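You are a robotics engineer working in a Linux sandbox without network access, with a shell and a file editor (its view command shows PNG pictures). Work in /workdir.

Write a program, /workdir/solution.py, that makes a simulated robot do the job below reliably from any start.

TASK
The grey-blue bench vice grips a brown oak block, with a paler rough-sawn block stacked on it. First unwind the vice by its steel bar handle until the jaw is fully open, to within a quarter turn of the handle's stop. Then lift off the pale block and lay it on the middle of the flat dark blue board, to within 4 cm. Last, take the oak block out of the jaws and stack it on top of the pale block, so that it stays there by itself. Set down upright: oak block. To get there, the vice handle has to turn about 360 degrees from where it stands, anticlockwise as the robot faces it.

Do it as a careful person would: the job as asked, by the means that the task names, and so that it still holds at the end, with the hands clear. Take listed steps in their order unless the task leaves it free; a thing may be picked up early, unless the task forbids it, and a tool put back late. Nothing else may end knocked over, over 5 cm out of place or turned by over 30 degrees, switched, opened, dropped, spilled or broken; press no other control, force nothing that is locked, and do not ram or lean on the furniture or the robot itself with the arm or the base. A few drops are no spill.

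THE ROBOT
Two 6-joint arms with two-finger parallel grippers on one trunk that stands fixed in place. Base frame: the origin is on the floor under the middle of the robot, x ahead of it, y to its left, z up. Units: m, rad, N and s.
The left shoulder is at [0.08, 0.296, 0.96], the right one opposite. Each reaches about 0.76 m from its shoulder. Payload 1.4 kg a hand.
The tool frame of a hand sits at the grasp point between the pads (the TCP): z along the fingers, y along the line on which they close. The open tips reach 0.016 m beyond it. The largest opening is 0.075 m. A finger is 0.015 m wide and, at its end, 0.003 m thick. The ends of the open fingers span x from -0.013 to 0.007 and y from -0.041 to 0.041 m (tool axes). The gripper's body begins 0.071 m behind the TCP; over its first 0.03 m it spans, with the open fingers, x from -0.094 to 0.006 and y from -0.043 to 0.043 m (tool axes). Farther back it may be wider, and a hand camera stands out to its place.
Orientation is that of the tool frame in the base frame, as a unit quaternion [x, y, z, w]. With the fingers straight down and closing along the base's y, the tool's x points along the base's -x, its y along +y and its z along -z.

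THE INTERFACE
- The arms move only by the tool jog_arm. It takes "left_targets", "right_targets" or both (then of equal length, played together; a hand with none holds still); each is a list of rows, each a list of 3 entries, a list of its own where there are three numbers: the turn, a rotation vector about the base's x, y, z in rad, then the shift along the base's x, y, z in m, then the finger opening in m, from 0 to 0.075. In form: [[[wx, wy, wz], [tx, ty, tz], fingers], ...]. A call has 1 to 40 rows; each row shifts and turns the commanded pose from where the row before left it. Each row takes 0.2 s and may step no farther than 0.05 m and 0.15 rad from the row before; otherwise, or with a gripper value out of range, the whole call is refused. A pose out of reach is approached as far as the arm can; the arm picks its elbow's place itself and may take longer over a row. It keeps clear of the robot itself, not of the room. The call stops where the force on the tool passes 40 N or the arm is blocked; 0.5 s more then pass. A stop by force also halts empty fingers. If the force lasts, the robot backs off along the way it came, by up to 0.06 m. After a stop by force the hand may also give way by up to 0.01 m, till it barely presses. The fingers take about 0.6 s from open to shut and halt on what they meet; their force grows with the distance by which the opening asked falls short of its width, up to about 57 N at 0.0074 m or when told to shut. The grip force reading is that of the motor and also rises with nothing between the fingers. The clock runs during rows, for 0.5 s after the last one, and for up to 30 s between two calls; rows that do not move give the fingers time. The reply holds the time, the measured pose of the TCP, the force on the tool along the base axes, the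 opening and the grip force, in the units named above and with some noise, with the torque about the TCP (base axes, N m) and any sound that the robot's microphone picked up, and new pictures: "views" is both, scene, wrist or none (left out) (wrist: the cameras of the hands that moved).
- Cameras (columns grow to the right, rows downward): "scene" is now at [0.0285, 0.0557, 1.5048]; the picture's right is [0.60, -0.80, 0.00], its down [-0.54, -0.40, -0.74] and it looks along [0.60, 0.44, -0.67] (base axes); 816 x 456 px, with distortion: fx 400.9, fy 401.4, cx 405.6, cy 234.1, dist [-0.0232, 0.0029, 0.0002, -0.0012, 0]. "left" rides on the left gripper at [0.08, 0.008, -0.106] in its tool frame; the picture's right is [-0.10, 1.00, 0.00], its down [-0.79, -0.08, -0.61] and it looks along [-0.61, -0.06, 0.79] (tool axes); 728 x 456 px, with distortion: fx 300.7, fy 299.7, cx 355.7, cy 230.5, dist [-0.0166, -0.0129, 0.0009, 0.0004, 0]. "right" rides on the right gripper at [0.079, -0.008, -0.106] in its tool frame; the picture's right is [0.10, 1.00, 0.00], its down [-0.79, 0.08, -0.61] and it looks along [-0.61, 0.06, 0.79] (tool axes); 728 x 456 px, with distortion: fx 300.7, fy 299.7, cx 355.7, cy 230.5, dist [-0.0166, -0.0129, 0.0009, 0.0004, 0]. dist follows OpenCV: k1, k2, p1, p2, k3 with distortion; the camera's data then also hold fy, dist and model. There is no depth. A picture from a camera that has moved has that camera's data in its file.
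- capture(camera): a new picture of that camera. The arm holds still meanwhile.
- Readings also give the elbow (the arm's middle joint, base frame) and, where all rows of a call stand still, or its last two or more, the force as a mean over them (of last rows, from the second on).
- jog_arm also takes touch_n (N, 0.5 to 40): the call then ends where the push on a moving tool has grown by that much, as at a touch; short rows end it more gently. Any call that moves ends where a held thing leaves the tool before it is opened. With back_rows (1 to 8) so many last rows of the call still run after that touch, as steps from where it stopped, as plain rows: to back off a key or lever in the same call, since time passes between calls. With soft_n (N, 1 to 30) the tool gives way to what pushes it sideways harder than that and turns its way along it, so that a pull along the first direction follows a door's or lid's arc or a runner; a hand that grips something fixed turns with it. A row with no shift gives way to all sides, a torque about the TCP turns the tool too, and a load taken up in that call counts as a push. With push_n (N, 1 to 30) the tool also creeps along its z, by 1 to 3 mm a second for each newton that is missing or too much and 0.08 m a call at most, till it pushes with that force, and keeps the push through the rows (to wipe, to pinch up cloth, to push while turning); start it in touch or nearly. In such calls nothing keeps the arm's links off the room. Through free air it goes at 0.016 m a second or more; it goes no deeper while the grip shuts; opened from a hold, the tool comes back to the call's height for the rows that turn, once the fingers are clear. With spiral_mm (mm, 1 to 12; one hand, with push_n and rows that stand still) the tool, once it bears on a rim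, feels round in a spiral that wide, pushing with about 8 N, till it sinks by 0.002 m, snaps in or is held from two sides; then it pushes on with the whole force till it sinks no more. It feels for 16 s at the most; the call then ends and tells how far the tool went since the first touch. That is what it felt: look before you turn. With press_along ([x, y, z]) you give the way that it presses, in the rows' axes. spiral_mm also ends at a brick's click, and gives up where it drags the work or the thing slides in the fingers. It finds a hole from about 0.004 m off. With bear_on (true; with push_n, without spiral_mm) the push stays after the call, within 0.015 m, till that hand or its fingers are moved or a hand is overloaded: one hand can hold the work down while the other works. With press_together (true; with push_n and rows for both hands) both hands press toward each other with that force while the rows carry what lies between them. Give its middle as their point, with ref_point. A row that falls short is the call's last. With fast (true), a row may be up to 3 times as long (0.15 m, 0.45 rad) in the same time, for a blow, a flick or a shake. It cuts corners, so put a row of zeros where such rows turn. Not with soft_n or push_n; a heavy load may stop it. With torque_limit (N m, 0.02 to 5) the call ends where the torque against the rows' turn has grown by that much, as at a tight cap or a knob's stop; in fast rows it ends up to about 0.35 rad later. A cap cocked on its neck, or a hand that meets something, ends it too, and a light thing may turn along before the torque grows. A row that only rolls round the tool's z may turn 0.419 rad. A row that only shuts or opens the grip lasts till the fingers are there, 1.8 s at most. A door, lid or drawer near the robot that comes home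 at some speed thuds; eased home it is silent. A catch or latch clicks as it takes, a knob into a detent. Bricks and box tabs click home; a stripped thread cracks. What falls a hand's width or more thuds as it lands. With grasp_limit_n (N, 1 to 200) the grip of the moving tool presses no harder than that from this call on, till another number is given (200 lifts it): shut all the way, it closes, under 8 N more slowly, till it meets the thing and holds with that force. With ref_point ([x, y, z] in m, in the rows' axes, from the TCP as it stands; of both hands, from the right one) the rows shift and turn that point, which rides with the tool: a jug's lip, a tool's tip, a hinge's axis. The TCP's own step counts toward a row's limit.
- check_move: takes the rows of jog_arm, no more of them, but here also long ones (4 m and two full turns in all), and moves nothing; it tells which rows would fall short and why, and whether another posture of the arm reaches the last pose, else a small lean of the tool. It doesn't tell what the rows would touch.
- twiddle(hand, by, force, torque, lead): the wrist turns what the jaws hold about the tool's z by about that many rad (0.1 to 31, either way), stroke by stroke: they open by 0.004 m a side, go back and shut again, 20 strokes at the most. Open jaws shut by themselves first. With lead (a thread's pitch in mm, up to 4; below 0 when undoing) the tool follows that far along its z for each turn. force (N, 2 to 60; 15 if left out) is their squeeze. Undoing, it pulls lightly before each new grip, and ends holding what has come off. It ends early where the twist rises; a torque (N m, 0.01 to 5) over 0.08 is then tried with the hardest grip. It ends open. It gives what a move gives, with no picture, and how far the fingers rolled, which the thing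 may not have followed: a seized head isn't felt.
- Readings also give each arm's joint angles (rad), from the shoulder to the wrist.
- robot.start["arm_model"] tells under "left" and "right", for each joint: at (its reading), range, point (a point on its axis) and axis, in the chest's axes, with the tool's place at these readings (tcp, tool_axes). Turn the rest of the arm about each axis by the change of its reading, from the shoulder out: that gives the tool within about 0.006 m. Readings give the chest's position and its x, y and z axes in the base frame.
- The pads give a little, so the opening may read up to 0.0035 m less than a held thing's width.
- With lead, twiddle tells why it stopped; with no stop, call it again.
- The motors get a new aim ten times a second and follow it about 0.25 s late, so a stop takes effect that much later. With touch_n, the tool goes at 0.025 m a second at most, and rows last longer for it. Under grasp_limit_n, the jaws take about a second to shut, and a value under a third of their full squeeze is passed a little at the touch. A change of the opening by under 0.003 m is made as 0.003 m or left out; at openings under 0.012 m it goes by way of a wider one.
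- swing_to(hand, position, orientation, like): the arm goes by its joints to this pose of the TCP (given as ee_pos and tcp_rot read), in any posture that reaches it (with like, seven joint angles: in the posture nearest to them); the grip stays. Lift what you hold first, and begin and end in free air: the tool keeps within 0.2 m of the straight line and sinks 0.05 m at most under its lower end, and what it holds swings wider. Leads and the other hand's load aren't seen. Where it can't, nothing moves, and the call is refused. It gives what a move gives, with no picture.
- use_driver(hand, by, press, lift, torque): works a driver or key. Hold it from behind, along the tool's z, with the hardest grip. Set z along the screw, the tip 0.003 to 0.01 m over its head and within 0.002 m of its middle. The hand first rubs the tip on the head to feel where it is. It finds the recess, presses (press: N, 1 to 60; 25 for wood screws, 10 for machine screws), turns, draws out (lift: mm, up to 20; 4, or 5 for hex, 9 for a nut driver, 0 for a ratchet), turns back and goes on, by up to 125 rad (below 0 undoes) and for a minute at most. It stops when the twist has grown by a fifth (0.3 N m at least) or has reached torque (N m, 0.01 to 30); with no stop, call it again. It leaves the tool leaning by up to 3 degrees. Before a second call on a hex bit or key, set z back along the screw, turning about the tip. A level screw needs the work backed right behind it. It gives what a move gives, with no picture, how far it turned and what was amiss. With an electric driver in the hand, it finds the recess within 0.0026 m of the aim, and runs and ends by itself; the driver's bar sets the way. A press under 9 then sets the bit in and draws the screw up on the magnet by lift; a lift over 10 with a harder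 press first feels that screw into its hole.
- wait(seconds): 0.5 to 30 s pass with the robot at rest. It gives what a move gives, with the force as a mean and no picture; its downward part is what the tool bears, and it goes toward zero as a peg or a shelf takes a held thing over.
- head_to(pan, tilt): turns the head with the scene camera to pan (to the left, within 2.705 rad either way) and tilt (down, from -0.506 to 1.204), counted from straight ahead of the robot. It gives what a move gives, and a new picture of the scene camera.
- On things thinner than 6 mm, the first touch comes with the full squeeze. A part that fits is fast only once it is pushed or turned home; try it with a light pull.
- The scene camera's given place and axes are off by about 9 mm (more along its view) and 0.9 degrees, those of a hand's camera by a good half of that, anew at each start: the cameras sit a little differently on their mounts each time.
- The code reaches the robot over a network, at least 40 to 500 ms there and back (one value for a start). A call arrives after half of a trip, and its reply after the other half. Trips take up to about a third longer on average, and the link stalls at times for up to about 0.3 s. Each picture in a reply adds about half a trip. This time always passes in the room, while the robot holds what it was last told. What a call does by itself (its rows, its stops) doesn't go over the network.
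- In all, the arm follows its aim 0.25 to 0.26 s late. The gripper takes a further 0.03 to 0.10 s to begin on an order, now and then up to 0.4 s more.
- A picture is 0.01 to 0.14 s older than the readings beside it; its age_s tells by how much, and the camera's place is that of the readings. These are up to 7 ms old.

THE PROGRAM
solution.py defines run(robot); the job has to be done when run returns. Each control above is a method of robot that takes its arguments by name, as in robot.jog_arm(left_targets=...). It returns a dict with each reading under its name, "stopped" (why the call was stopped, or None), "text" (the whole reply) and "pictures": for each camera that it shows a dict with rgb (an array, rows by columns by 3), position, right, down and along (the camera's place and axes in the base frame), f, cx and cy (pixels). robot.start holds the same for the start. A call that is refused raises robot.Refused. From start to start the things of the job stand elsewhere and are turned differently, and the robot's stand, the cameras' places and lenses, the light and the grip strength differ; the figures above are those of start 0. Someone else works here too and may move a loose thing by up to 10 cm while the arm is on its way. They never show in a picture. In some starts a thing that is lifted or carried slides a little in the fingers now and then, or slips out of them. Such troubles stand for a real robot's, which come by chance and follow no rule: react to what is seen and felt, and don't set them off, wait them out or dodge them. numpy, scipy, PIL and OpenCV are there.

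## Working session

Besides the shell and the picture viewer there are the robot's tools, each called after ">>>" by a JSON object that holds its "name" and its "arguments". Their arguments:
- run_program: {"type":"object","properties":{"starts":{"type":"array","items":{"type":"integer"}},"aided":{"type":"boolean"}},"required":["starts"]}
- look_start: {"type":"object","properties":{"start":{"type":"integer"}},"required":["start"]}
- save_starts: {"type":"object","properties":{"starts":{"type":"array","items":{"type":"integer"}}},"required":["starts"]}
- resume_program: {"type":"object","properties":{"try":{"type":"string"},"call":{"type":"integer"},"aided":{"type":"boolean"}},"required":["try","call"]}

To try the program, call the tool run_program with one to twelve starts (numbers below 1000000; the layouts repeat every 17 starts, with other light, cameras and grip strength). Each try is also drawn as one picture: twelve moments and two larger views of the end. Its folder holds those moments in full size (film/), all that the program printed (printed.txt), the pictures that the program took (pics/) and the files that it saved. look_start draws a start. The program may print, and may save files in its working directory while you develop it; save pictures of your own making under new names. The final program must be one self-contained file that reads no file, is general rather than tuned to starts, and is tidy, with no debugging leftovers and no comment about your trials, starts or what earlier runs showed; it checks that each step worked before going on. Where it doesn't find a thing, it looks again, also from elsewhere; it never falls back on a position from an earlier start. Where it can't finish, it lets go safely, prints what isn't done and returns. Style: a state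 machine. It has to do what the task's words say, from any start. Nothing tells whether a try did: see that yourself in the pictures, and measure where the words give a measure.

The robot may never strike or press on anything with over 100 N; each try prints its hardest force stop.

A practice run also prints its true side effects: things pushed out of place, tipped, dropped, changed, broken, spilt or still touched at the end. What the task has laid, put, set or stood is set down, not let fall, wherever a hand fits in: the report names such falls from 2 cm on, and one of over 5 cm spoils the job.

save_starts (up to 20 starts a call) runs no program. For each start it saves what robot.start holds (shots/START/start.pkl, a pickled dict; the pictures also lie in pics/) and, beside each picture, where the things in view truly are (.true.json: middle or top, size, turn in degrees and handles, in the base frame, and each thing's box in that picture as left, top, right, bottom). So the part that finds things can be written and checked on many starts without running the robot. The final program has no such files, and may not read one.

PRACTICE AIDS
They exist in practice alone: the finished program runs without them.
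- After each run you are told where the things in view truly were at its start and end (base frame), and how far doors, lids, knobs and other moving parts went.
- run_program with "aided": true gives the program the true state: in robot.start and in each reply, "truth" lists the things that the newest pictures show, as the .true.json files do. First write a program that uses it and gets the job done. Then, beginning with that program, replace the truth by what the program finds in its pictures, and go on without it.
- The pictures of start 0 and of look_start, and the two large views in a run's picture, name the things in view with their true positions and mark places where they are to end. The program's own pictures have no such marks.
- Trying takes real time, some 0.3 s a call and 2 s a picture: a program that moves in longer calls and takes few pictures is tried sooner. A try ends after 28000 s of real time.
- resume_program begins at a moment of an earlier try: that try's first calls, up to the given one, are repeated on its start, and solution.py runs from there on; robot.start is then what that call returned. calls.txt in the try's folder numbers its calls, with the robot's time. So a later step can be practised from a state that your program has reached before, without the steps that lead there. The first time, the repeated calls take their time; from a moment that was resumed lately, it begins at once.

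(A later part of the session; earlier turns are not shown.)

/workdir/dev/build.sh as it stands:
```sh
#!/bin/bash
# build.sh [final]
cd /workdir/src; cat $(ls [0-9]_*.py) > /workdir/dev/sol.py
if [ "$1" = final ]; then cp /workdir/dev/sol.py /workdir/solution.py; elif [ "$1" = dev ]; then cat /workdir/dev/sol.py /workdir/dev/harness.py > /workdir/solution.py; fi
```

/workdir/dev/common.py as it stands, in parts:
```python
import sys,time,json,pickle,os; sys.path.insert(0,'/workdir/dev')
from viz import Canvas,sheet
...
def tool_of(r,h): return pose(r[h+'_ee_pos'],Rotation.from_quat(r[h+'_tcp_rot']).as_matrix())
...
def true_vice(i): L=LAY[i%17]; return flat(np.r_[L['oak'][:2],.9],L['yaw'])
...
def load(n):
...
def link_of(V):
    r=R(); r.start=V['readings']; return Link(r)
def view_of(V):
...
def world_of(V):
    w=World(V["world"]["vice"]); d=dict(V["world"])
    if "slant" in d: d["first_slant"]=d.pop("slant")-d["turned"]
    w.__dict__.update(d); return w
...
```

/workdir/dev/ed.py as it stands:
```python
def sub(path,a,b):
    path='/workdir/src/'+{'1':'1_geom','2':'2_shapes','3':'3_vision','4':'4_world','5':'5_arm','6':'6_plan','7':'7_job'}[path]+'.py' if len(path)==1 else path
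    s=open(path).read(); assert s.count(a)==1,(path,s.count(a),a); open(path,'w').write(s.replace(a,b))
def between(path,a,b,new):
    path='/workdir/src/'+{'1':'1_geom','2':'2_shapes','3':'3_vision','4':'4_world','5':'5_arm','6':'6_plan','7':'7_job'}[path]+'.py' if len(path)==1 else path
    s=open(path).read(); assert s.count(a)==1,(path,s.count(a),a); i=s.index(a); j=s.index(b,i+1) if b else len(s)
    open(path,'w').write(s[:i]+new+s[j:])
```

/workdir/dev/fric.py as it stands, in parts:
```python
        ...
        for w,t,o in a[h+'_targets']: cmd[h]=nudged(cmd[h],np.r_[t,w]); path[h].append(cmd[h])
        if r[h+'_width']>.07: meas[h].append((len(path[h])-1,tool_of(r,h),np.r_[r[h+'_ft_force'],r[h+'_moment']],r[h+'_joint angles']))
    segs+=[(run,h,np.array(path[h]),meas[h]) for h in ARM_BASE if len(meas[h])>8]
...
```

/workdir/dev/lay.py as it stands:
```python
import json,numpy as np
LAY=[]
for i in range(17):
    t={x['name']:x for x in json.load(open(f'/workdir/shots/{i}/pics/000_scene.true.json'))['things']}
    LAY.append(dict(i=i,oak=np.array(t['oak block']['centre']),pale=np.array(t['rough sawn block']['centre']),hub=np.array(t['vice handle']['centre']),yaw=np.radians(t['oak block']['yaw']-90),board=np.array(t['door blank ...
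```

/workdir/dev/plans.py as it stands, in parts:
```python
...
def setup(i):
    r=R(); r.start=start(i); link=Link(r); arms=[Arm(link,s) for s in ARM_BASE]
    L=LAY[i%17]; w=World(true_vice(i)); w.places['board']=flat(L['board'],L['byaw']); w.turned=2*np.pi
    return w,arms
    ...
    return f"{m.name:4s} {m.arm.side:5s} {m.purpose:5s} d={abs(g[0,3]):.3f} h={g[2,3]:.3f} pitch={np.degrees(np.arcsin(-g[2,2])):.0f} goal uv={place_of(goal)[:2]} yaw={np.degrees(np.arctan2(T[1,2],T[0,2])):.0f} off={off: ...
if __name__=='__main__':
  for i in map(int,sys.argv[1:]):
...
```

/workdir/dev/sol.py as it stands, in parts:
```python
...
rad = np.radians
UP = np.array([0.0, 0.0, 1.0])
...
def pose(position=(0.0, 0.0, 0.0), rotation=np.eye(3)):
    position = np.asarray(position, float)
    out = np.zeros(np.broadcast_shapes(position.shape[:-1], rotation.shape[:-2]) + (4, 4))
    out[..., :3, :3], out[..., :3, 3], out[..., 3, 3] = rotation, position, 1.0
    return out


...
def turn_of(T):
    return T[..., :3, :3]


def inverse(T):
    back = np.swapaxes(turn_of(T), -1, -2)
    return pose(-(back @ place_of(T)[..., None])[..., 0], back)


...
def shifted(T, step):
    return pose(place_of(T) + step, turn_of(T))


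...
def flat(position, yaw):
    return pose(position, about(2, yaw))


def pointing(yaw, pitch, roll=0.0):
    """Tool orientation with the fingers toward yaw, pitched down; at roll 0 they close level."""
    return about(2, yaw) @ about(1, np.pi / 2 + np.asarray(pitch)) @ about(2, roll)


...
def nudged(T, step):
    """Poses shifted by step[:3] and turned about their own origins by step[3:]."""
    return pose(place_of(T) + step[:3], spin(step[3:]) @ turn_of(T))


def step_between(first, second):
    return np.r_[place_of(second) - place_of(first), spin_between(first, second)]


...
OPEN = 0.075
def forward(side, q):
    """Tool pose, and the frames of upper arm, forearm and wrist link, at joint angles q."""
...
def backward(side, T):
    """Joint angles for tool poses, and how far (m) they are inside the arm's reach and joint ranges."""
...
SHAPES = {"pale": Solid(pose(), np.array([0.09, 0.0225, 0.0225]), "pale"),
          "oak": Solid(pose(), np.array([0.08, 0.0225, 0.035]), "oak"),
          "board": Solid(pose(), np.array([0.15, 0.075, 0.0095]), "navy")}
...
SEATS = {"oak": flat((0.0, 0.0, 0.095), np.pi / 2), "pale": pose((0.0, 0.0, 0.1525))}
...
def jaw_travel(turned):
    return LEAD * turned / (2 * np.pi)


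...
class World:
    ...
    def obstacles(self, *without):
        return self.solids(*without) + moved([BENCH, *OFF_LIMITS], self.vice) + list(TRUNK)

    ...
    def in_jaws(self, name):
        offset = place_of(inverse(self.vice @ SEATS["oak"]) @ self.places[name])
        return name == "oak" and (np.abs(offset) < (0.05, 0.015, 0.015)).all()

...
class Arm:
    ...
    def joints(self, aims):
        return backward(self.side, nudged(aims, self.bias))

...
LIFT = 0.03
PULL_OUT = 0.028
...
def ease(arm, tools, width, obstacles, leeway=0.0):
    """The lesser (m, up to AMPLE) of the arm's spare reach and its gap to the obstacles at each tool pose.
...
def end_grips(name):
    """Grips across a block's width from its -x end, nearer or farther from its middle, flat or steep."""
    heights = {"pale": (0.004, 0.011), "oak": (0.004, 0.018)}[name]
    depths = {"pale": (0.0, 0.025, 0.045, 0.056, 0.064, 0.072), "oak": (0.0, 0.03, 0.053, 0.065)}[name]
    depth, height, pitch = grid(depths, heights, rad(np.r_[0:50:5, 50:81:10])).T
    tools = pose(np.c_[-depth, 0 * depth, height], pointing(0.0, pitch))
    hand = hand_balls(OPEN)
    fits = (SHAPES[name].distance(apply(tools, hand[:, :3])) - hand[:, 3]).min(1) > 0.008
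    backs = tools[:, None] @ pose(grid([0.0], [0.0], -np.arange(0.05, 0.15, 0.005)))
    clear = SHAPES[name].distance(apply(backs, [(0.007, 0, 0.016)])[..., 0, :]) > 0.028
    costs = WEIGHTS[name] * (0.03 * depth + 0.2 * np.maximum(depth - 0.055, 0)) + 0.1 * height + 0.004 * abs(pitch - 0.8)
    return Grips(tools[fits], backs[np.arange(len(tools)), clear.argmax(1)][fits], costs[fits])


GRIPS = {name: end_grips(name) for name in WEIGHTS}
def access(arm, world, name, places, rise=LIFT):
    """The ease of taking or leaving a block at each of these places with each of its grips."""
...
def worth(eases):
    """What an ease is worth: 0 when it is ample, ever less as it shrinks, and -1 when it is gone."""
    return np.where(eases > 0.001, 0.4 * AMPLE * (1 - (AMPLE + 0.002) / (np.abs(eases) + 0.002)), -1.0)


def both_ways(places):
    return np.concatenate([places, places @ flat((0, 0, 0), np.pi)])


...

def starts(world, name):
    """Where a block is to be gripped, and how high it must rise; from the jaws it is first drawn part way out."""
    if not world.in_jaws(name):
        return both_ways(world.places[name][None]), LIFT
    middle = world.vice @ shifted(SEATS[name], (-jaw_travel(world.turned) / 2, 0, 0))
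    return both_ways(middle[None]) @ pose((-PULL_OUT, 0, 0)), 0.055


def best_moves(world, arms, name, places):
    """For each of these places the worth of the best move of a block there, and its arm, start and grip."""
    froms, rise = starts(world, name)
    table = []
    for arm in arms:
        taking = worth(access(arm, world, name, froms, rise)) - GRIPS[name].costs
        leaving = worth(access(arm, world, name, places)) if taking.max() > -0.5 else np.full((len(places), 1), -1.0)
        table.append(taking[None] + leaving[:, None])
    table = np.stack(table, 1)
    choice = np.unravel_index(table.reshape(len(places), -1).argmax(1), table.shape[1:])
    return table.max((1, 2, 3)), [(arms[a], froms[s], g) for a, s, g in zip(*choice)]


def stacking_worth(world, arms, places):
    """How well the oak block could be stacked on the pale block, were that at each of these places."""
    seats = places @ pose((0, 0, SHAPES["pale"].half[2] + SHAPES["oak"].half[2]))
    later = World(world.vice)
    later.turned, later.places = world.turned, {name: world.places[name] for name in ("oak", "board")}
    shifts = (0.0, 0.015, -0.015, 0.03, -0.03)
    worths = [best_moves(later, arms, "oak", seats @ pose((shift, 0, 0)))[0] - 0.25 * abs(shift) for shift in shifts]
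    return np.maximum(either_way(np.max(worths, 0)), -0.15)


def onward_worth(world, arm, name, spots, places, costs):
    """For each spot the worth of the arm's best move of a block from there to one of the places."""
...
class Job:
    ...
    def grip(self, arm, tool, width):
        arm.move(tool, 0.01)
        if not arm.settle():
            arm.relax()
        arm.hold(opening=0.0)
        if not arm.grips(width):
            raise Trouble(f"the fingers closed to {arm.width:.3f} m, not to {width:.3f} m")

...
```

```bash
cd /workdir; cat > dev/jbias.py <<'E'
import sys; sys.path.insert(0,'/workdir/dev')
from common import *
from scipy.optimize import least_squares
def samples(run):
    L=load(run); st=int(L['dir'].split('start')[-1]); out=[]
    Vs=L['views']
    for k,V in enumerate(Vs[:-1]):
        if V['camera']=='scene' or V['state'] not in('UNWIND','PICK'): continue
        if V['state']=='PICK' and V['move']['name']=='pale' and np.linalg.norm(np.array(V['truth']['pale']['centre'])-LAY[st%17]['pale'])>.01: continue
        side=V['camera']; b=Vs[k+1]['bias'][side]
        if np.allclose(b,V['bias'][side]): continue
        read=tool_of(V['readings'],side); w=world_of(V)
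        true=true_vice(st)@inverse(w.vice)@nudged(read,-b)
        out.append((V['state'],side,np.array(V['readings'][side+'_joint angles']),read,true,b,w.vice,true_vice(st)))
    return out
if __name__=='__main__':
  for run in sys.argv[1:]:
    print(run)
    for state,side,qr,read,true,b,wv,tv in samples(run):
        q=backward(side,read)[0]
        f=lambda d: np.r_[step_between(forward(side,q+d)[0],true)*np.repeat([1/.003,1/.01],3),d/.05]
        d=least_squares(f,np.zeros(6)).x
        e=step_between(read,true)
        print(f"  {state[:4]} {side[0]} q={np.degrees(q).round()} true-read {(e[:3]*1000).round()} {np.degrees(e[3:]).round(1)} tool-axes {np.degrees(turn_of(read).T@e[3:]).round(1)} dq={np.degrees(d).round(1)}")
E
python dev/jbias.py 8_7 8_15 8_2 8_6 7_1 7_3 7_14 6_0 | sed 's/\. / /g; s/\.\]/]/g; s/  */ /g'
```

```text
8_7
 UNWI r q=[ 52 37 126 -73 6 90] true-read [-5 -4 3] [-0.8 -0.9 1.8] tool-axes [-0.1 1.8 -1.2] dq=[-0.5 -1.2 1.3 -0.2 -2.2 -1.2]
 UNWI r q=[ 53 34 129 -73 10 77] true-read [-7 -2 3] [-1 -1 1.8] tool-axes [-0.5 1.8 -1.4] dq=[-0.1 -1.2 1.3 -0.1 -1.8 -1.4]
 UNWI r q=[ 53 34 130 -73 9 78] true-read [-8 -3 2] [ 0 -0.9 1.9] tool-axes [-1.1 1.7 -0.6] dq=[-0.1 -0.7 1.5 -1.4 -2 -0.7]
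 PICK l q=[-25 22 53 84 -46 -61] true-read [-4 -6 8] [ 2.3 -1.5 0.7] tool-axes [-0.9 -2.7 0 ] dq=[-2 0.1 -0.7 1.5 -3.3 -1.9]
 PICK l q=[31 9 91 65 53 68] true-read [-6 2 -2] [3.2 0.8 0.8] tool-axes [-1.7 2.8 0.9] dq=[-0.3 -1.7 1.2 -0.5 -3.2 -0 ]
8_15
 UNWI r q=[ 0 44 110 -64 -45 90] true-read [ 1 -5 -2] [ 0.8 2.7 -0.6] tool-axes [ 1.4 -0.6 2.5] dq=[-0.5 -0.3 0.2 1.9 0.1 1.2]
 UNWI r q=[ 1 43 111 -65 -45 75] true-read [ 3 -3 -2] [ 0.7 2.9 -0.1] tool-axes [1.5 0.3 2.6] dq=[-0.4 0.1 -0.8 2.5 -0.2 1.3]
 UNWI r q=[ 1 42 113 -67 -44 76] true-read [-6 -5 -2] [-0 3.3 -1.6] tool-axes [ 2.7 -1 2.3] dq=[-0.3 -2.1 2.5 2.5 1.2 0.3]
 PICK r q=[ 12 32 77 -10 -34 -9] true-read [-3 -9 -9] [ 1 2.5 -1 ] tool-axes [0.6 1.1 2.6] dq=[-0.9 -0.5 1.7 0.2 -0.2 1.6]
 PICK l q=[-14 29 82 -1 28 14] true-read [ 2 8 -18] [-1.2 6.5 -1 ] tool-axes [ 2.9 3.7 -4.7] dq=[ 1.6 2.5 -2.5 4.6 3.2 -1.8]
8_2
 UNWI r q=[ 28 33 136 -78 -16 90] true-read [-6 -1 6] [-0.2 -1.5 -0.7] tool-axes [-0.9 -0.7 -1.2] dq=[ 0.4 -1.3 1.5 -1.1 1 -0.9]
 UNWI r q=[ 26 30 138 -76 -19 76] true-read [-5 -1 6] [-0.7 -1.9 -1 ] tool-axes [-0.5 -1.2 -1.8] dq=[ 0.5 -1.6 1.4 -0.7 1.4 -1.5]
 UNWI r q=[ 26 31 139 -78 -20 80] true-read [-7 -2 5] [-0.1 -1.8 -1.1] tool-axes [-1 -1.3 -1.4] dq=[ 0.6 -1.3 2 -1.8 1.6 -0.9]
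 PICK r q=[ 35 20 83 8 -11 -4] true-read [-7 0 6] [ 0.4 -2.2 -0.8] tool-axes [ 1.2 -1.8 -0.9] dq=[ 1 -1.9 2.2 -2 1.9 -0.3]
 PICK l q=[-0 14 78 53 32 37] true-read [-3 1 -5] [-0.2 3.6 2.3] tool-axes [ 0.3 2.3 -3.6] dq=[ 0 1.1 -0.9 2 -1 -2.4]
8_6
 UNWI l q=[-62 41 118 -69 -62 90] true-read [ 6 4 -9] [2.7 1 1.5] tool-axes [1 1.5 2.7] dq=[ 0.8 1.4 -0.8 1.4 -0.5 0.9]
 UNWI l q=[-64 36 121 -71 -62 74] true-read [ 7 4 -10] [2.6 1.1 1.7] tool-axes [0.6 1.9 2.6] dq=[ 1 1.7 -1.1 1.7 -0.6 0.6]
 UNWI l q=[-65 36 122 -71 -63 76] true-read [ 5 5 -10] [2.8 0.9 1.5] tool-axes [0.5 1.6 2.8] dq=[ 0.8 1.5 -0.5 1 -0.6 0.9]
 PICK l q=[-46 27 60 42 -37 -29] true-read [-3 8 -7] [3.3 1.5 1.6] tool-axes [-3.1 1.5 2 ] dq=[-0.1 0.7 -0.4 2.9 -2 0 ]
7_1
 UNWI r q=[ 24 31 140 -80 -20 90] true-read [ 3 -4 -3] [-0.5 -0.6 -2 ] tool-axes [-0.1 -2 -0.8] dq=[-0.1 0.3 0.5 -0.8 1.7 -0.7]
 UNWI r q=[ 27 28 139 -78 -20 77] true-read [ 6 -4 -1] [-0.8 -0.7 -1.8] tool-axes [ 0.5 -1.8 -1 ] dq=[-0.3 0.1 -0.1 0.1 1.5 -1 ]
 UNWI r q=[ 26 28 141 -79 -21 79] true-read [-0 -7 -3] [-0.8 -0.4 -2.3] tool-axes [ 0.7 -2.2 -0.9] dq=[-0.1 -0.5 1.5 -0.8 2 -0.9]
 PICK r q=[ 36 18 84 8 -11 -4] true-read [ 0 -2 7] [-0.4 -1.6 -1.9] tool-axes [ 2.2 -0.8 -0.7] dq=[ 0.5 -0.8 0.1 -0.2 2.5 -0.4]
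 PICK l q=[ 1 11 82 46 30 34] true-read [-8 14 -7] [ 3.3 0.7 -0.5] tool-axes [-0.8 2.7 1.8] dq=[ 0.9 -0.8 1.3 1.8 -1.6 3.4]
7_3
 UNWI r q=[ 10 44 110 -63 -35 89] true-read [-5 -4 -6] [-0.5 -0.9 0.4] tool-axes [-0.3 0.4 -1 ] dq=[-0.5 0.3 1.2 -1.7 -0.8 -0.9]
 UNWI r q=[ 11 42 107 -59 -34 77] true-read [-4 -3 -5] [-0.9 -0.8 0.6] tool-axes [-0.1 0.6 -1.2] dq=[-0.4 0.2 0.8 -0.9 -1 -1.2]
 UNWI r q=[ 10 43 109 -61 -34 79] true-read [-10 -6 -7] [-0.6 -0.5 -0.4] tool-axes [ 0.1 -0.4 -0.8] dq=[-0.5 -0.6 3 -2.2 -0.2 -0.9]
 PICK r q=[ 19 38 72 -15 -27 -2] true-read [-12 -18 -2] [ 0 -0.7 -3 ] tool-axes [ 3.1 -0.5 -0.2] dq=[-0.7 -3.9 6.5 -2.6 2 -0.2]
 PICK l q=[-3 33 76 12 40 20] true-read [-10 10 12] [-1.4 0.2 3 ] tool-axes [-2.3 -0.9 -2.2] dq=[ 0.9 -3.4 2.8 -0.6 -1 -2.6]
7_14
 UNWI r q=[ 33 36 127 -73 -13 90] true-read [ 0 1 -5] [-3 -0.9 -1.4] tool-axes [ 1.5 -1.4 -2.7] dq=[ 0.6 -0.6 0.3 1.6 1.9 -2.8]
 UNWI r q=[ 36 34 130 -76 -11 78] true-read [ 4 1 -5] [-2.9 -1.2 -0.8] tool-axes [ 1.4 -0.5 -2.9] dq=[ 0.1 0 -0.6 1.7 0.9 -3 ]
 UNWI r q=[ 36 32 132 -76 -10 80] true-read [ 6 4 -5] [-2.6 -1.8 -1.2] tool-axes [ 0.8 -1 -3.2] dq=[ 0.3 0.9 -1.4 1 1.4 -3.1]
 PICK l q=[-40 40 39 88 -68 -76] true-read [ 3 6 -5] [-1.5 1.5 0.7] tool-axes [-0.7 2.1 -0.3] dq=[ 1.3 0.1 -0.2 -0 2.1 0.3]
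 PICK l q=[ 9 13 76 58 32 46] true-read [-1 -3 1] [-1.8 1.5 0.6] tool-axes [ 1.3 -0.2 -2 ] dq=[ 0.1 0.7 -1.1 1.2 1 -1.5]
6_0
 UNWI r q=[ 35 29 141 -79 -9 89] true-read [-7 0 -2] [1.1 0.9 0.3] tool-axes [-0.2 0.3 1.4] dq=[ 0.6 0.1 1.1 -1.3 0.2 1.4]
 UNWI r q=[ 35 27 141 -77 -10 74] true-read [-7 2 -2] [0.7 1.1 0.5] tool-axes [0.1 0.6 1.3] dq=[ 0.7 -0 0.9 -0.6 0.2 1.2]
 UNWI r q=[ 35 27 142 -79 -10 77] true-read [-9 2 -3] [1 1 0.4] tool-axes [-0.1 0.4 1.4] dq=[ 0.9 0.1 1.3 -1.3 0.5 1.3]
 PICK r q=[42 17 85 8 -3 -3] true-read [-6 -7 -5] [ 0.8 1.1 -1.1] tool-axes [0.6 0.2 1.6] dq=[-0.1 -1.6 2.6 -0.6 0.5 1.5]
 PICK l q=[ 7 10 81 58 35 42] true-read [ 4 -5 5] [-0.4 2.4 1.8] tool-axes [ 0.1 1.4 -2.7] dq=[-1 1.6 -3.2 1.9 -1.2 -3 ]
```

```bash
cd /workdir; cat > /tmp/p6.py <<'E'
import sys; sys.path.insert(0,'/workdir/dev')
from plans import *
w,arms=setup(6); a=arms[0]; del w.places['pale']
seat=w.vice@shifted(SEATS['oak'],(-0.0045,0,0))@flat((0,0,0),np.pi)
print(seat)
for h in (0.018,0.026):
 for skew in (0,4,8,12,16):
  for pitch in (0,3,6,10,15,20):
    def tool(d,up=0,sk=skew): return shifted(seat@pose((-d,0,h),pointing(rad(sk),rad(pitch))),up*UP)
    T=np.array([tool(.081),tool(.109),tool(.081,.055),tool(.081)@pose((0,0,-.045))])
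    print(h,skew,pitch,(a.joints(T)[1]*1000).round(),(1000*ease(a,T,OPEN,w.obstacles('oak'),.2)).round(),np.degrees(a.joints(T)[0][0]).round())
E
python /tmp/p6.py | sed 's/\. / /g; s/\.\]/]/g; s/  */ /g'; python - <<'E'
import sys; sys.path.insert(0,'/workdir/dev')
from lay import LAY
import numpy as np
for L in LAY: print(L['i'], L['oak'][:2], round(np.degrees(L['yaw'])), L['board'][:2], round(np.degrees(L['byaw'])))
E
```

```text
[[-0 1 0 0.618]
 [-1 -0 0 -0.02 ]
 [ 0 0 1 0.995]
 [ 0 0 0 1 ]]
0.018 0 0 [14 7 14 2] [ 6 6 20 6] [ -7 57 58 -25 83 -0]
0.018 0 3 [16 10 7 6] [12 12 20 15] [-8 57 49 5 82 21]
0.018 0 6 [ 7 -4 -13 -18] [19 19 20 20] [-8 63 33 32 80 37]
0.018 0 10 [-12 -23 -34 -34] [18 20 20 20] [-8 70 14 57 77 49]
0.018 0 15 [-30 -37 -52 -47] [16 20 20 20] [-9 68 14 67 72 58]
0.018 0 20 [-42 -47 -66 -56] [15 20 20 20] [-10 67 14 74 68 63]
0.018 4 0 [25 17 25 13] [ 6 6 20 6] [ -8 53 64 -28 78 -0]
0.018 4 3 [27 19 23 15] [10 12 20 15] [-8 53 59 -8 78 14]
0.018 4 6 [28 24 9 20] [11 19 20 20] [-8 54 52 11 76 26]
0.018 4 10 [ 11 6 -10 1] [ 8 20 20 20] [-9 59 37 33 74 38]
0.018 4 15 [ -7 -12 -30 -18] [ 5 20 20 20] [-9 68 14 57 70 47]
0.018 4 20 [-23 -26 -47 -32] [ 4 20 20 20] [-10 67 14 66 66 54]
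0.018 8 0 [36 29 36 24] [-1 6 20 6] [ -8 50 70 -30 74 -0]
0.018 8 3 [38 30 36 26] [-0 12 20 15] [ -8 49 66 -15 74 10]
0.018 8 6 [40 33 24 29] [ 1 19 20 20] [-8 50 61 -0 72 19]
0.018 8 10 [29 27 8 28] [ 1 20 20 20] [-9 52 52 17 70 30]
0.018 8 15 [ 11 9 -12 8] [-4 20 20 20] [-10 57 38 37 67 39]
0.018 8 20 [ -5 -7 -29 -10] [-6 20 20 20] [-10 67 14 59 63 46]
0.018 12 0 [48 40 48 35] [-12 6 20 6] [ -8 48 75 -32 70 -0]
0.018 12 3 [49 41 48 37] [-11 12 20 15] [ -9 47 72 -20 69 8]
0.018 12 6 [51 44 37 40] [-9 19 20 20] [-9 47 68 -8 68 15]
0.018 12 10 [44 44 23 46] [-7 20 20 20] [-9 47 61 7 67 24]
0.018 12 15 [27 26 4 29] [-5 20 20 20] [-10 50 51 25 64 33]
0.018 12 20 [ 10 10 -14 11] [-11 20 20 20] [-11 55 37 41 60 39]
0.018 16 0 [60 51 60 47] [-18 6 20 6] [ -9 45 79 -34 65 -0]
0.018 16 3 [61 53 58 49] [-19 12 20 15] [ -9 44 77 -24 65 6]
0.018 16 6 [63 55 49 51] [-19 19 20 20] [ -9 44 73 -13 64 12]
0.018 16 10 [57 58 35 56] [-17 20 20 20] [-10 44 68 -0 62 20]
0.018 16 15 [41 41 17 48] [-15 20 20 20] [-10 46 59 16 60 27]
0.018 16 20 [24 25 -0 29] [-12 20 20 20] [-11 49 49 30 57 34]
0.026 0 0 [14 7 14 2] [14 14 20 14] [ -7 56 57 -23 83 -0]
0.026 0 3 [16 10 4 3] [20 20 20 20] [-8 57 47 7 82 21]
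0.026 0 6 [ 4 -7 -16 -21] [20 20 20 20] [-8 64 29 35 80 37]
0.026 0 10 [-15 -25 -37 -37] [20 20 20 20] [-8 69 14 57 77 49]
0.026 0 15 [-33 -40 -56 -50] [20 20 20 20] [-9 67 14 68 72 58]
0.026 0 20 [-46 -50 -70 -60] [20 20 20 20] [-10 66 14 75 68 63]
0.026 4 0 [25 17 25 13] [10 14 20 14] [ -8 53 63 -26 78 -0]
0.026 4 3 [27 19 20 15] [10 20 20 20] [-8 52 58 -6 78 14]
0.026 4 6 [25 22 5 19] [12 20 20 20] [-8 54 50 13 76 26]
0.026 4 10 [ 8 3 -14 -2] [13 20 20 20] [-9 59 34 35 74 38]
0.026 4 15 [-10 -15 -34 -21] [16 20 20 20] [-9 67 14 58 70 47]
0.026 4 20 [-26 -29 -50 -36] [19 20 20 20] [-10 66 14 66 66 54]
0.026 8 0 [36 29 36 24] [ 1 14 20 14] [ -8 50 69 -29 74 -0]
0.026 8 3 [38 30 33 26] [ 0 20 20 20] [ -8 49 65 -14 74 10]
0.026 8 6 [40 33 21 29] [ 1 20 20 20] [-8 49 60 1 72 19]
0.026 8 10 [26 24 4 25] [ 3 20 20 20] [-9 52 50 19 70 30]
0.026 8 15 [ 8 6 -15 4] [ 6 20 20 20] [-10 57 34 40 67 39]
0.026 8 20 [ -8 -10 -33 -13] [ 9 20 20 20] [-10 66 14 59 63 46]
0.026 12 0 [48 40 48 35] [-2 14 20 14] [ -8 47 74 -31 70 -0]
0.026 12 3 [49 41 45 37] [-5 20 20 20] [ -9 46 71 -19 69 8]
0.026 12 6 [51 44 34 40] [-8 20 20 20] [-9 46 67 -6 68 15]
0.026 12 10 [41 41 19 46] [-7 20 20 20] [-9 47 60 9 67 24]
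0.026 12 15 [24 23 0 26] [-5 20 20 20] [-10 50 49 27 64 33]
0.026 12 20 [ 7 7 -18 7] [-2 20 20 20] [-11 56 33 44 60 39]
0.026 16 0 [60 51 60 47] [-2 14 20 14] [ -9 45 78 -33 65 -0]
0.026 16 3 [61 53 55 49] [-5 20 20 20] [ -9 44 76 -22 65 6]
0.026 16 6 [63 55 46 51] [-8 20 20 20] [ -9 43 72 -12 64 12]
0.026 16 10 [54 55 32 56] [-11 20 20 20] [-10 44 67 2 62 20]
0.026 16 15 [37 38 14 44] [-15 20 20 20] [-10 46 58 17 60 27]
0.026 16 20 [21 22 -4 25] [-12 20 20 20] [-11 50 46 32 57 34]
0 [0.56  0.178] 45 [0.625 0.434] 172
1 [0.595 0.142] 45 [0.649 0.505] -145
2 [0.595 0.142] 45 [0.626 0.433] 96
3 [0.736 0.072] 45 [0.669 0.406] -163
4 [0.736 0.001] 45 [0.729 0.268] 6
5 [0.595 0.142] 45 [0.701 0.49 ] 149
6 [ 0.622 -0.02 ] 0 [0.835 0.219] 54
7 [0.524 0.284] 45 [0.595 0.653] 32
8 [0.666 0.142] 45 [0.658 0.511] 123
9 [0.524 0.284] 45 [0.648 0.615] -64
10 [0.666 0.072] 45 [0.73  0.411] 13
11 [0.666 0.142] 45 [0.641 0.419] -164
12 [0.454 0.284] 45 [0.58 0.61] -120
13 [0.595 0.284] 45 [0.556 0.609] -29
14 [0.595 0.213] 45 [0.641 0.559] 179
15 [0.736 0.001] 45 [0.749 0.319] 115
16 [0.595 0.213] 45 [0.711 0.482] 100
```

```bash
cd /workdir; grep -h MOVE runs/00[78]*/printed.txt | cut -c1-90; cat > /tmp/e1.py <<'E'
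import sys; sys.path.insert(0,'/workdir/dev')
from ed import *
sub('6','"oak": (0.004, 0.018)}[name]','"oak": (0.004, 0.016, 0.025)}[name]')
between('6','def starts(world, name):','def stacking_worth','''def starts(world, name):
    """Where a block may be once it is gripped, how high it must rise, and what each of its grips costs there.

    A hand that comes askew turns the block as it closes. From the jaws the block is first drawn part way out.
    """
    costs = GRIPS[name].costs
    if world.in_jaws(name):
        place, rise = world.vice @ shifted(SEATS[name], (-jaw_travel(world.turned) / 2, 0, 0)), 0.055
        skews = rad([0.0, 3.5, -3.5])
        turns = flat((0, 0, 0), skews) @ pose((-PULL_OUT, 0, 0))
        costs = costs + (PULL_OUT - GRIPS[name].tools[:, 0, 3] > SHAPES[name].half[0] + 0.002)
    else:
        place, rise, skews = world.places[name], LIFT, rad([0.0, 12.0, -12.0])
        turns = flat((-0.06, 0, 0), skews) @ pose((0.06, 0, 0))
    places = (both_ways(place[None])[:, None] @ turns).reshape(-1, 4, 4)
    return places, rise, costs + 0.06 * np.tile(np.abs(skews), 2)[:, None]


def best_moves(world, arms, name, places):
    """For each of these places the worth of the best move of a block there, and its arm, start and grip."""
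    froms, rise, costs = starts(world, name)
    table = []
    for arm in arms:
        taking = worth(access(arm, world, name, froms, rise)) - costs
        leaving = worth(access(arm, world, name, places)) if taking.max() > -0.5 else np.full((len(places), 1), -1.0)
        table.append(taking[None] + leaving[:, None])
    table = np.stack(table, 1)
    choice = np.unravel_index(table.reshape(len(places), -1).argmax(1), table.shape[1:])
    return table.max((1, 2, 3)), [(arms[a], froms[s], g) for a, s, g in zip(*choice)]


''')
E
python /tmp/e1.py; bash dev/build.sh; python dev/plans.py $(seq 0 16) | sed 's/\. / /g; s/\.\]/]/g; s/  */ /g' | cut -c1-150
```

```text
   MOVE pale right aside d=0.045 h=0.004 pitch=20 goal=[0.4326 0.2954 0.9209] y74
   MOVE pale left lay d=0.000 h=0.011 pitch=40 goal=[0.6576 0.4874 0.9416] y12
   MOVE oak left stack d=0.053 h=0.004 pitch=45 goal=[0.6586 0.4907 0.9992] y12
   MOVE pale left aside d=0.045 h=0.004 pitch=20 goal=[0.4861 0.3226 0.9177] y45
   MOVE pale left lay d=0.000 h=0.011 pitch=40 goal=[0.6575 0.5412 0.9355] y12
   MOVE oak left stack d=0.053 h=0.004 pitch=45 goal=[0.6523 0.5431 0.9928] y10
   MOVE pale right aside d=0.056 h=0.011 pitch=10 goal=[0.5822 0.1436 0.9191] y46
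   MOVE pale left lay d=0.045 h=0.004 pitch=35 goal=[0.7468 0.3177 0.9352] y6
   MOVE pale left lay d=0.045 h=0.004 pitch=35 goal=[0.7467 0.3177 0.9352] y6
   MOVE pale left lay d=0.045 h=0.004 pitch=35 goal=[0.7468 0.3177 0.9352] y6
   MOVE oak left stack d=0.053 h=0.004 pitch=15 goal=[0.7524 0.3152 0.9928] y7
   MOVE oak left stack d=0.053 h=0.004 pitch=20 goal=[0.7523 0.3151 0.9931] y1
   MOVE oak left stack d=0.053 h=0.004 pitch=20 goal=[0.7522 0.315  0.9933] y1
   MOVE oak left stack d=0.053 h=0.004 pitch=20 goal=[0.752  0.315  0.9934] y1
   MOVE oak left stack d=0.053 h=0.004 pitch=25 goal=[0.7518 0.3148 0.9936] y1
   MOVE oak left stack d=0.053 h=0.004 pitch=15 goal=[0.7516 0.3147 0.9937] y1
   MOVE oak left stack d=0.053 h=0.004 pitch=25 goal=[0.7515 0.3148 0.9939] y1
   MOVE pale right aside d=0.072 h=0.004 pitch=5 goal=[0.5798 0.2167 0.9   ] y15
   MOVE pale left lay d=0.025 h=0.004 pitch=40 goal=[0.6621 0.4095 0.9176] y24
   MOVE oak left stack d=0.053 h=0.004 pitch=20 goal=[0.6692 0.4129 0.9763] y24
   MOVE pale left lay d=0.025 h=0.004 pitch=40 goal=[0.6007 0.6611 0.9168] y24
   MOVE oak left stack d=0.053 h=0.004 pitch=35 goal=[0.601  0.6732 0.9745] y24
   MOVE oak left stack d=0.053 h=0.004 pitch=35 goal=[0.6009 0.6731 0.9746] y24
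   MOVE oak left stack d=0.053 h=0.004 pitch=35 goal=[0.6008 0.6729 0.9747] y24
   MOVE oak left stack d=0.053 h=0.004 pitch=35 goal=[0.6007 0.6728 0.9749] y24
   MOVE oak left stack d=0.053 h=0.004 pitch=35 goal=[0.6006 0.6728 0.9749] y24
   MOVE oak left stack d=0.053 h=0.004 pitch=35 goal=[0.6005 0.6727 0.975 ] y24
   MOVE oak left stack d=0.053 h=0.004 pitch=35 goal=[0.6005 0.6726 0.9751] y24
   MOVE oak left stack d=0.053 h=0.004 pitch=35 goal=[0.6004 0.6725 0.9752] y24
   MOVE oak left stack d=0.053 h=0.004 pitch=35 goal=[0.6003 0.6724 0.9753] y24
   MOVE oak left stack d=0.053 h=0.004 pitch=35 goal=[0.6004 0.6724 0.9754] y24
   MOVE pale right aside d=0.056 h=0.011 pitch=10 goal=[0.5816 0.1429 0.9195] y31
   MOVE pale left lay d=0.045 h=0.004 pitch=35 goal=[0.7457 0.3173 0.9361] y6
   MOVE oak left stack d=0.053 h=0.004 pitch=20 goal=[0.7556 0.3182 0.9938] y6
   MOVE pale right aside d=0.045 h=0.004 pitch=20 goal=[0.4394 0.3209 0.9033] y59
   MOVE pale left lay d=0.000 h=0.004 pitch=45 goal=[0.6427 0.4421 0.9223] y0
   MOVE oak left stack d=0.053 h=0.004 pitch=45 goal=[0.6476 0.4431 0.9798] y-0
   MOVE pale left lay d=0.072 h=0.011 pitch=30 goal=[0.8114 0.2208 0.9231] y0
   MOVE pale left lay d=0.025 h=0.004 pitch=40 goal=[0.6002 0.6606 0.9172] y24
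   MOVE oak left stack d=0.053 h=0.004 pitch=35 goal=[0.6041 0.6731 0.975 ] y26
layout 0
 pale right aside d=0.045 h=0.004 pitch=20 goal uv=[0 0.27] yaw=75 off=0.000 ease [20 20 20] [20 20 20] way -1.1 z [1.083 1.083 1.083 0.953] 12.6s 0.2
 pale left lay d=0.000 h=0.004 pitch=45 goal uv=[0.227 0.135] yaw=0 off=0.000 ease [20 20 20] [20 20 20] way 0.0 z [0.953 0.953 0.971 0.971] 7.2s 0.2s
 oak left stack d=0.053 h=0.004 pitch=45 goal uv=[0.227 0.135] yaw=0 off=0.000 ease [19 20 20] [20 20 20] way -3.4 z [1.025 1.085 1.085 1.028] 0.6s 0.
layout 1
 pale right aside d=0.045 h=0.004 pitch=20 goal uv=[-0 0.24] yaw=75 off=0.000 ease [20 20 20] [20 20 20] way -0.7 z [1.083 1.083 1.083 0.953] 13.0s 0.
 pale left lay d=0.000 h=0.011 pitch=40 goal uv=[0.295 0.218] yaw=12 off=0.000 ease [20 0 20] [20 20 20] way 0.0 z [0.953 0.953 0.971 0.971] 5.3s 0.2s
 oak left stack d=0.053 h=0.004 pitch=45 goal uv=[0.295 0.218] yaw=12 off=0.000 ease [19 20 20] [20 20 20] way -3.4 z [1.025 1.085 1.085 1.028] 0.6s 0
layout 2
 pale right aside d=0.045 h=0.004 pitch=20 goal uv=[-0 0.24] yaw=60 off=0.000 ease [20 20 20] [20 20 20] way -0.7 z [1.083 1.083 1.083 0.953] 15.0s 0.
 pale left lay d=0.000 h=0.004 pitch=45 goal uv=[0.228 0.184] yaw=0 off=0.000 ease [20 20 20] [20 20 20] way 0.0 z [0.953 0.953 0.971 0.971] 6.6s 0.2s
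 oak left stack d=0.053 h=0.004 pitch=45 goal uv=[0.228 0.184] yaw=0 off=0.000 ease [19 20 20] [20 20 20] way -3.4 z [1.025 1.085 1.085 1.028] 0.6s 0.
layout 3
 pale right aside d=0.072 h=0.011 pitch=5 goal uv=[0 0.21] yaw=15 off=0.000 ease [12 20 18] [20 20 20] way -0.7 z [1.083 1.083 1.083 0.953] 6.2s 0.2s
 pale left lay d=0.000 h=0.011 pitch=40 goal uv=[0.189 0.284] yaw=18 off=0.000 ease [20 20 20] [20 20 20] way 0.0 z [0.953 0.953 0.971 0.971] 4.9s 0.2
 oak left stack d=0.053 h=0.025 pitch=20 goal uv=[0.189 0.284] yaw=18 off=0.000 ease [20 20 20] [20 20 20] way -4.1 z [1.025 1.085 1.085 1.028] 0.5s 0
layout 4
 pale right aside d=0.056 h=0.011 pitch=10 goal uv=[0 0.15] yaw=30 off=0.000 ease [14 20 11] [20 20 20] way -1.4 z [1.083 1.083 1.083 0.953] 5.1s 0.2s
 pale left lay d=0.045 h=0.004 pitch=35 goal uv=[0.184 0.194] yaw=0 off=0.000 ease [20 20 20] [20 20 20] way 0.0 z [0.953 0.953 0.971 0.971] 4.0s 0.2s
 oak left stack d=0.053 h=0.004 pitch=20 goal uv=[0.184 0.194] yaw=0 off=0.000 ease [15 20 20] [20 20 20] way -4.1 z [1.025 1.085 1.085 1.028] 0.5s 0.
layout 5
 pale right aside d=0.045 h=0.004 pitch=20 goal uv=[-0 0.18] yaw=45 off=0.000 ease [20 20 20] [20 20 20] way -0.7 z [1.083 1.083 1.083 0.953] 14.7s 0.
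 pale left lay d=0.025 h=0.004 pitch=35 goal uv=[0.321 0.171] yaw=12 off=0.000 ease [20 20 20] [20 20 20] way 0.0 z [0.953 0.953 0.971 0.971] 4.1s 0.2
 oak left stack d=0.053 h=0.004 pitch=35 goal uv=[0.321 0.171] yaw=12 off=0.000 ease [16 20 20] [20 20 20] way -3.4 z [1.025 1.085 1.085 1.028] 0.5s 0
layout 6
 pale left lay d=0.072 h=0.004 pitch=30 goal uv=[0.193 0.241] yaw=-6 off=0.020 ease [20 20 13] [ 9 20 5] way -4.5 z [1.083 1.083 1.083 0.971] 6.0s 0.2
 oak left stack d=0.053 h=0.025 pitch=5 goal uv=[0.193 0.241] yaw=-6 off=0.000 ease [12 9 20] [20 20 20] way -4.8 z [1.025 1.065 1.065 1.028] 2.7s 0.2
layout 7
 pale left lay d=0.025 h=0.004 pitch=40 goal uv=[0.311 0.211] yaw=24 off=0.000 ease [20 10 20] [20 20 20] way -0.7 z [1.083 1.083 1.083 0.971] 6.6s 0.
 oak left stack d=0.053 h=0.004 pitch=40 goal uv=[0.311 0.211] yaw=24 off=0.000 ease [18 20 20] [20 20 20] way -3.4 z [1.025 1.085 1.085 1.028] 0.6s 0
layout 8
 pale right aside d=0.056 h=0.011 pitch=10 goal uv=[0 0.18] yaw=45 off=0.000 ease [14 20 17] [20 20 20] way -0.7 z [1.083 1.083 1.083 0.953] 12.1s 0.2
 pale left lay d=0.000 h=0.004 pitch=35 goal uv=[0.255 0.267] yaw=18 off=0.000 ease [20 20 20] [20 20 20] way 0.0 z [0.953 0.953 0.971 0.971] 4.8s 0.2
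 oak left stack d=0.053 h=0.004 pitch=40 goal uv=[0.255 0.267] yaw=18 off=0.000 ease [18 20 20] [20 20 20] way -4.1 z [1.025 1.085 1.085 1.028] 0.5s 0
layout 9
 pale left lay d=0.025 h=0.004 pitch=35 goal uv=[0.322 0.146] yaw=12 off=0.000 ease [20 20 20] [20 20 20] way -0.7 z [1.083 1.083 1.083 0.971] 5.8s 0.
 oak left stack d=0.053 h=0.004 pitch=35 goal uv=[0.322 0.146] yaw=12 off=0.000 ease [16 20 20] [20 20 18] way -3.4 z [1.025 1.085 1.085 1.028] 0.5s 0
layout 10
 pale right aside d=0.045 h=0.011 pitch=15 goal uv=[-0 0.27] yaw=60 off=0.000 ease [20 20 20] [20 20 20] way -0.7 z [1.083 1.083 1.083 0.953] 9.9s 0.2
 pale left lay d=0.045 h=0.004 pitch=35 goal uv=[0.285 0.194] yaw=12 off=0.000 ease [20 3 20] [20 20 20] way 0.0 z [0.953 0.953 0.971 0.971] 3.9s 0.2s
 oak left stack d=0.053 h=0.004 pitch=35 goal uv=[0.285 0.194] yaw=12 off=0.000 ease [16 20 20] [20 20 16] way -3.4 z [1.025 1.085 1.085 1.028] 0.5s 0
layout 11
 pale right aside d=0.056 h=0.011 pitch=10 goal uv=[-0 0.15] yaw=30 off=0.000 ease [14 20 17] [20 20 20] way -1.0 z [1.083 1.083 1.083 0.953] 8.6s 0.2
 pale left lay d=0.000 h=0.011 pitch=40 goal uv=[0.178 0.214] yaw=0 off=0.000 ease [20 20 20] [20 20 20] way 0.0 z [0.953 0.953 0.971 0.971] 6.5s 0.2s
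 oak left stack d=0.053 h=0.004 pitch=40 goal uv=[0.178 0.214] yaw=0 off=0.000 ease [18 20 20] [20 20 20] way -4.1 z [1.025 1.085 1.085 1.028] 0.6s 0.
layout 12
 pale left lay d=0.000 h=0.004 pitch=45 goal uv=[0.32 0.141] yaw=24 off=0.000 ease [20 12 20] [20 20 19] way -0.7 z [1.083 1.083 1.083 0.971] 7.6s 0.2
 oak left stack d=0.053 h=0.004 pitch=45 goal uv=[0.32 0.141] yaw=24 off=0.000 ease [19 20 20] [20 20 20] way -3.4 z [1.025 1.085 1.085 1.028] 0.6s 0.
layout 13
 pale left lay d=0.045 h=0.004 pitch=35 goal uv=[0.202 0.257] yaw=12 off=0.000 ease [20 14 19] [20 20 20] way -0.3 z [1.083 1.083 1.083 0.971] 9.2s 0.
 oak left stack d=0.053 h=0.004 pitch=45 goal uv=[0.202 0.257] yaw=12 off=0.000 ease [19 20 20] [20 20 20] way -3.4 z [1.025 1.085 1.085 1.028] 0.6s 0
layout 14
 pale left aside d=0.045 h=0.004 pitch=20 goal uv=[0 0.18] yaw=45 off=0.000 ease [20 9 20] [20 20 20] way -0.7 z [1.083 1.083 1.083 0.953] 12.8s 0.2s
 pale left lay d=0.000 h=0.011 pitch=35 goal uv=[0.277 0.212] yaw=42 off=0.000 ease [20 20 20] [20 20 20] way 0.0 z [0.953 0.953 0.971 0.971] 5.6s 0.2
 oak left stack d=0.053 h=0.004 pitch=40 goal uv=[0.277 0.212] yaw=42 off=0.000 ease [18 20 20] [20 20 20] way -3.4 z [1.025 1.085 1.085 1.028] 0.5s 0
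layout 15
 pale right aside d=0.056 h=0.011 pitch=10 goal uv=[0 0.24] yaw=45 off=0.000 ease [14 20 11] [20 20 20] way -1.1 z [1.083 1.083 1.083 0.953] 10.4s 0.2
 pale left lay d=0.045 h=0.004 pitch=35 goal uv=[0.234 0.216] yaw=6 off=0.000 ease [20 20 20] [20 20 20] way 0.0 z [0.953 0.953 0.971 0.971] 3.5s 0.2s
 oak left stack d=0.053 h=0.004 pitch=20 goal uv=[0.234 0.216] yaw=6 off=0.000 ease [15 20 20] [20 20 20] way -4.1 z [1.025 1.085 1.085 1.028] 0.5s 0.
layout 16
 pale left aside d=0.045 h=0.004 pitch=20 goal uv=[0 0.18] yaw=45 off=0.000 ease [20 9 20] [20 20 20] way -0.7 z [1.083 1.083 1.083 0.953] 15.7s 0.2s
 pale left lay d=0.025 h=0.004 pitch=35 goal uv=[0.272 0.108] yaw=12 off=0.000 ease [20 20 20] [20 20 19] way 0.0 z [0.953 0.953 0.971 0.971] 4.7s 0.2
 oak left stack d=0.053 h=0.004 pitch=35 goal uv=[0.272 0.108] yaw=12 off=0.000 ease [16 20 20] [20 20 19] way -3.4 z [1.025 1.085 1.085 1.028] 0.5s 0
```

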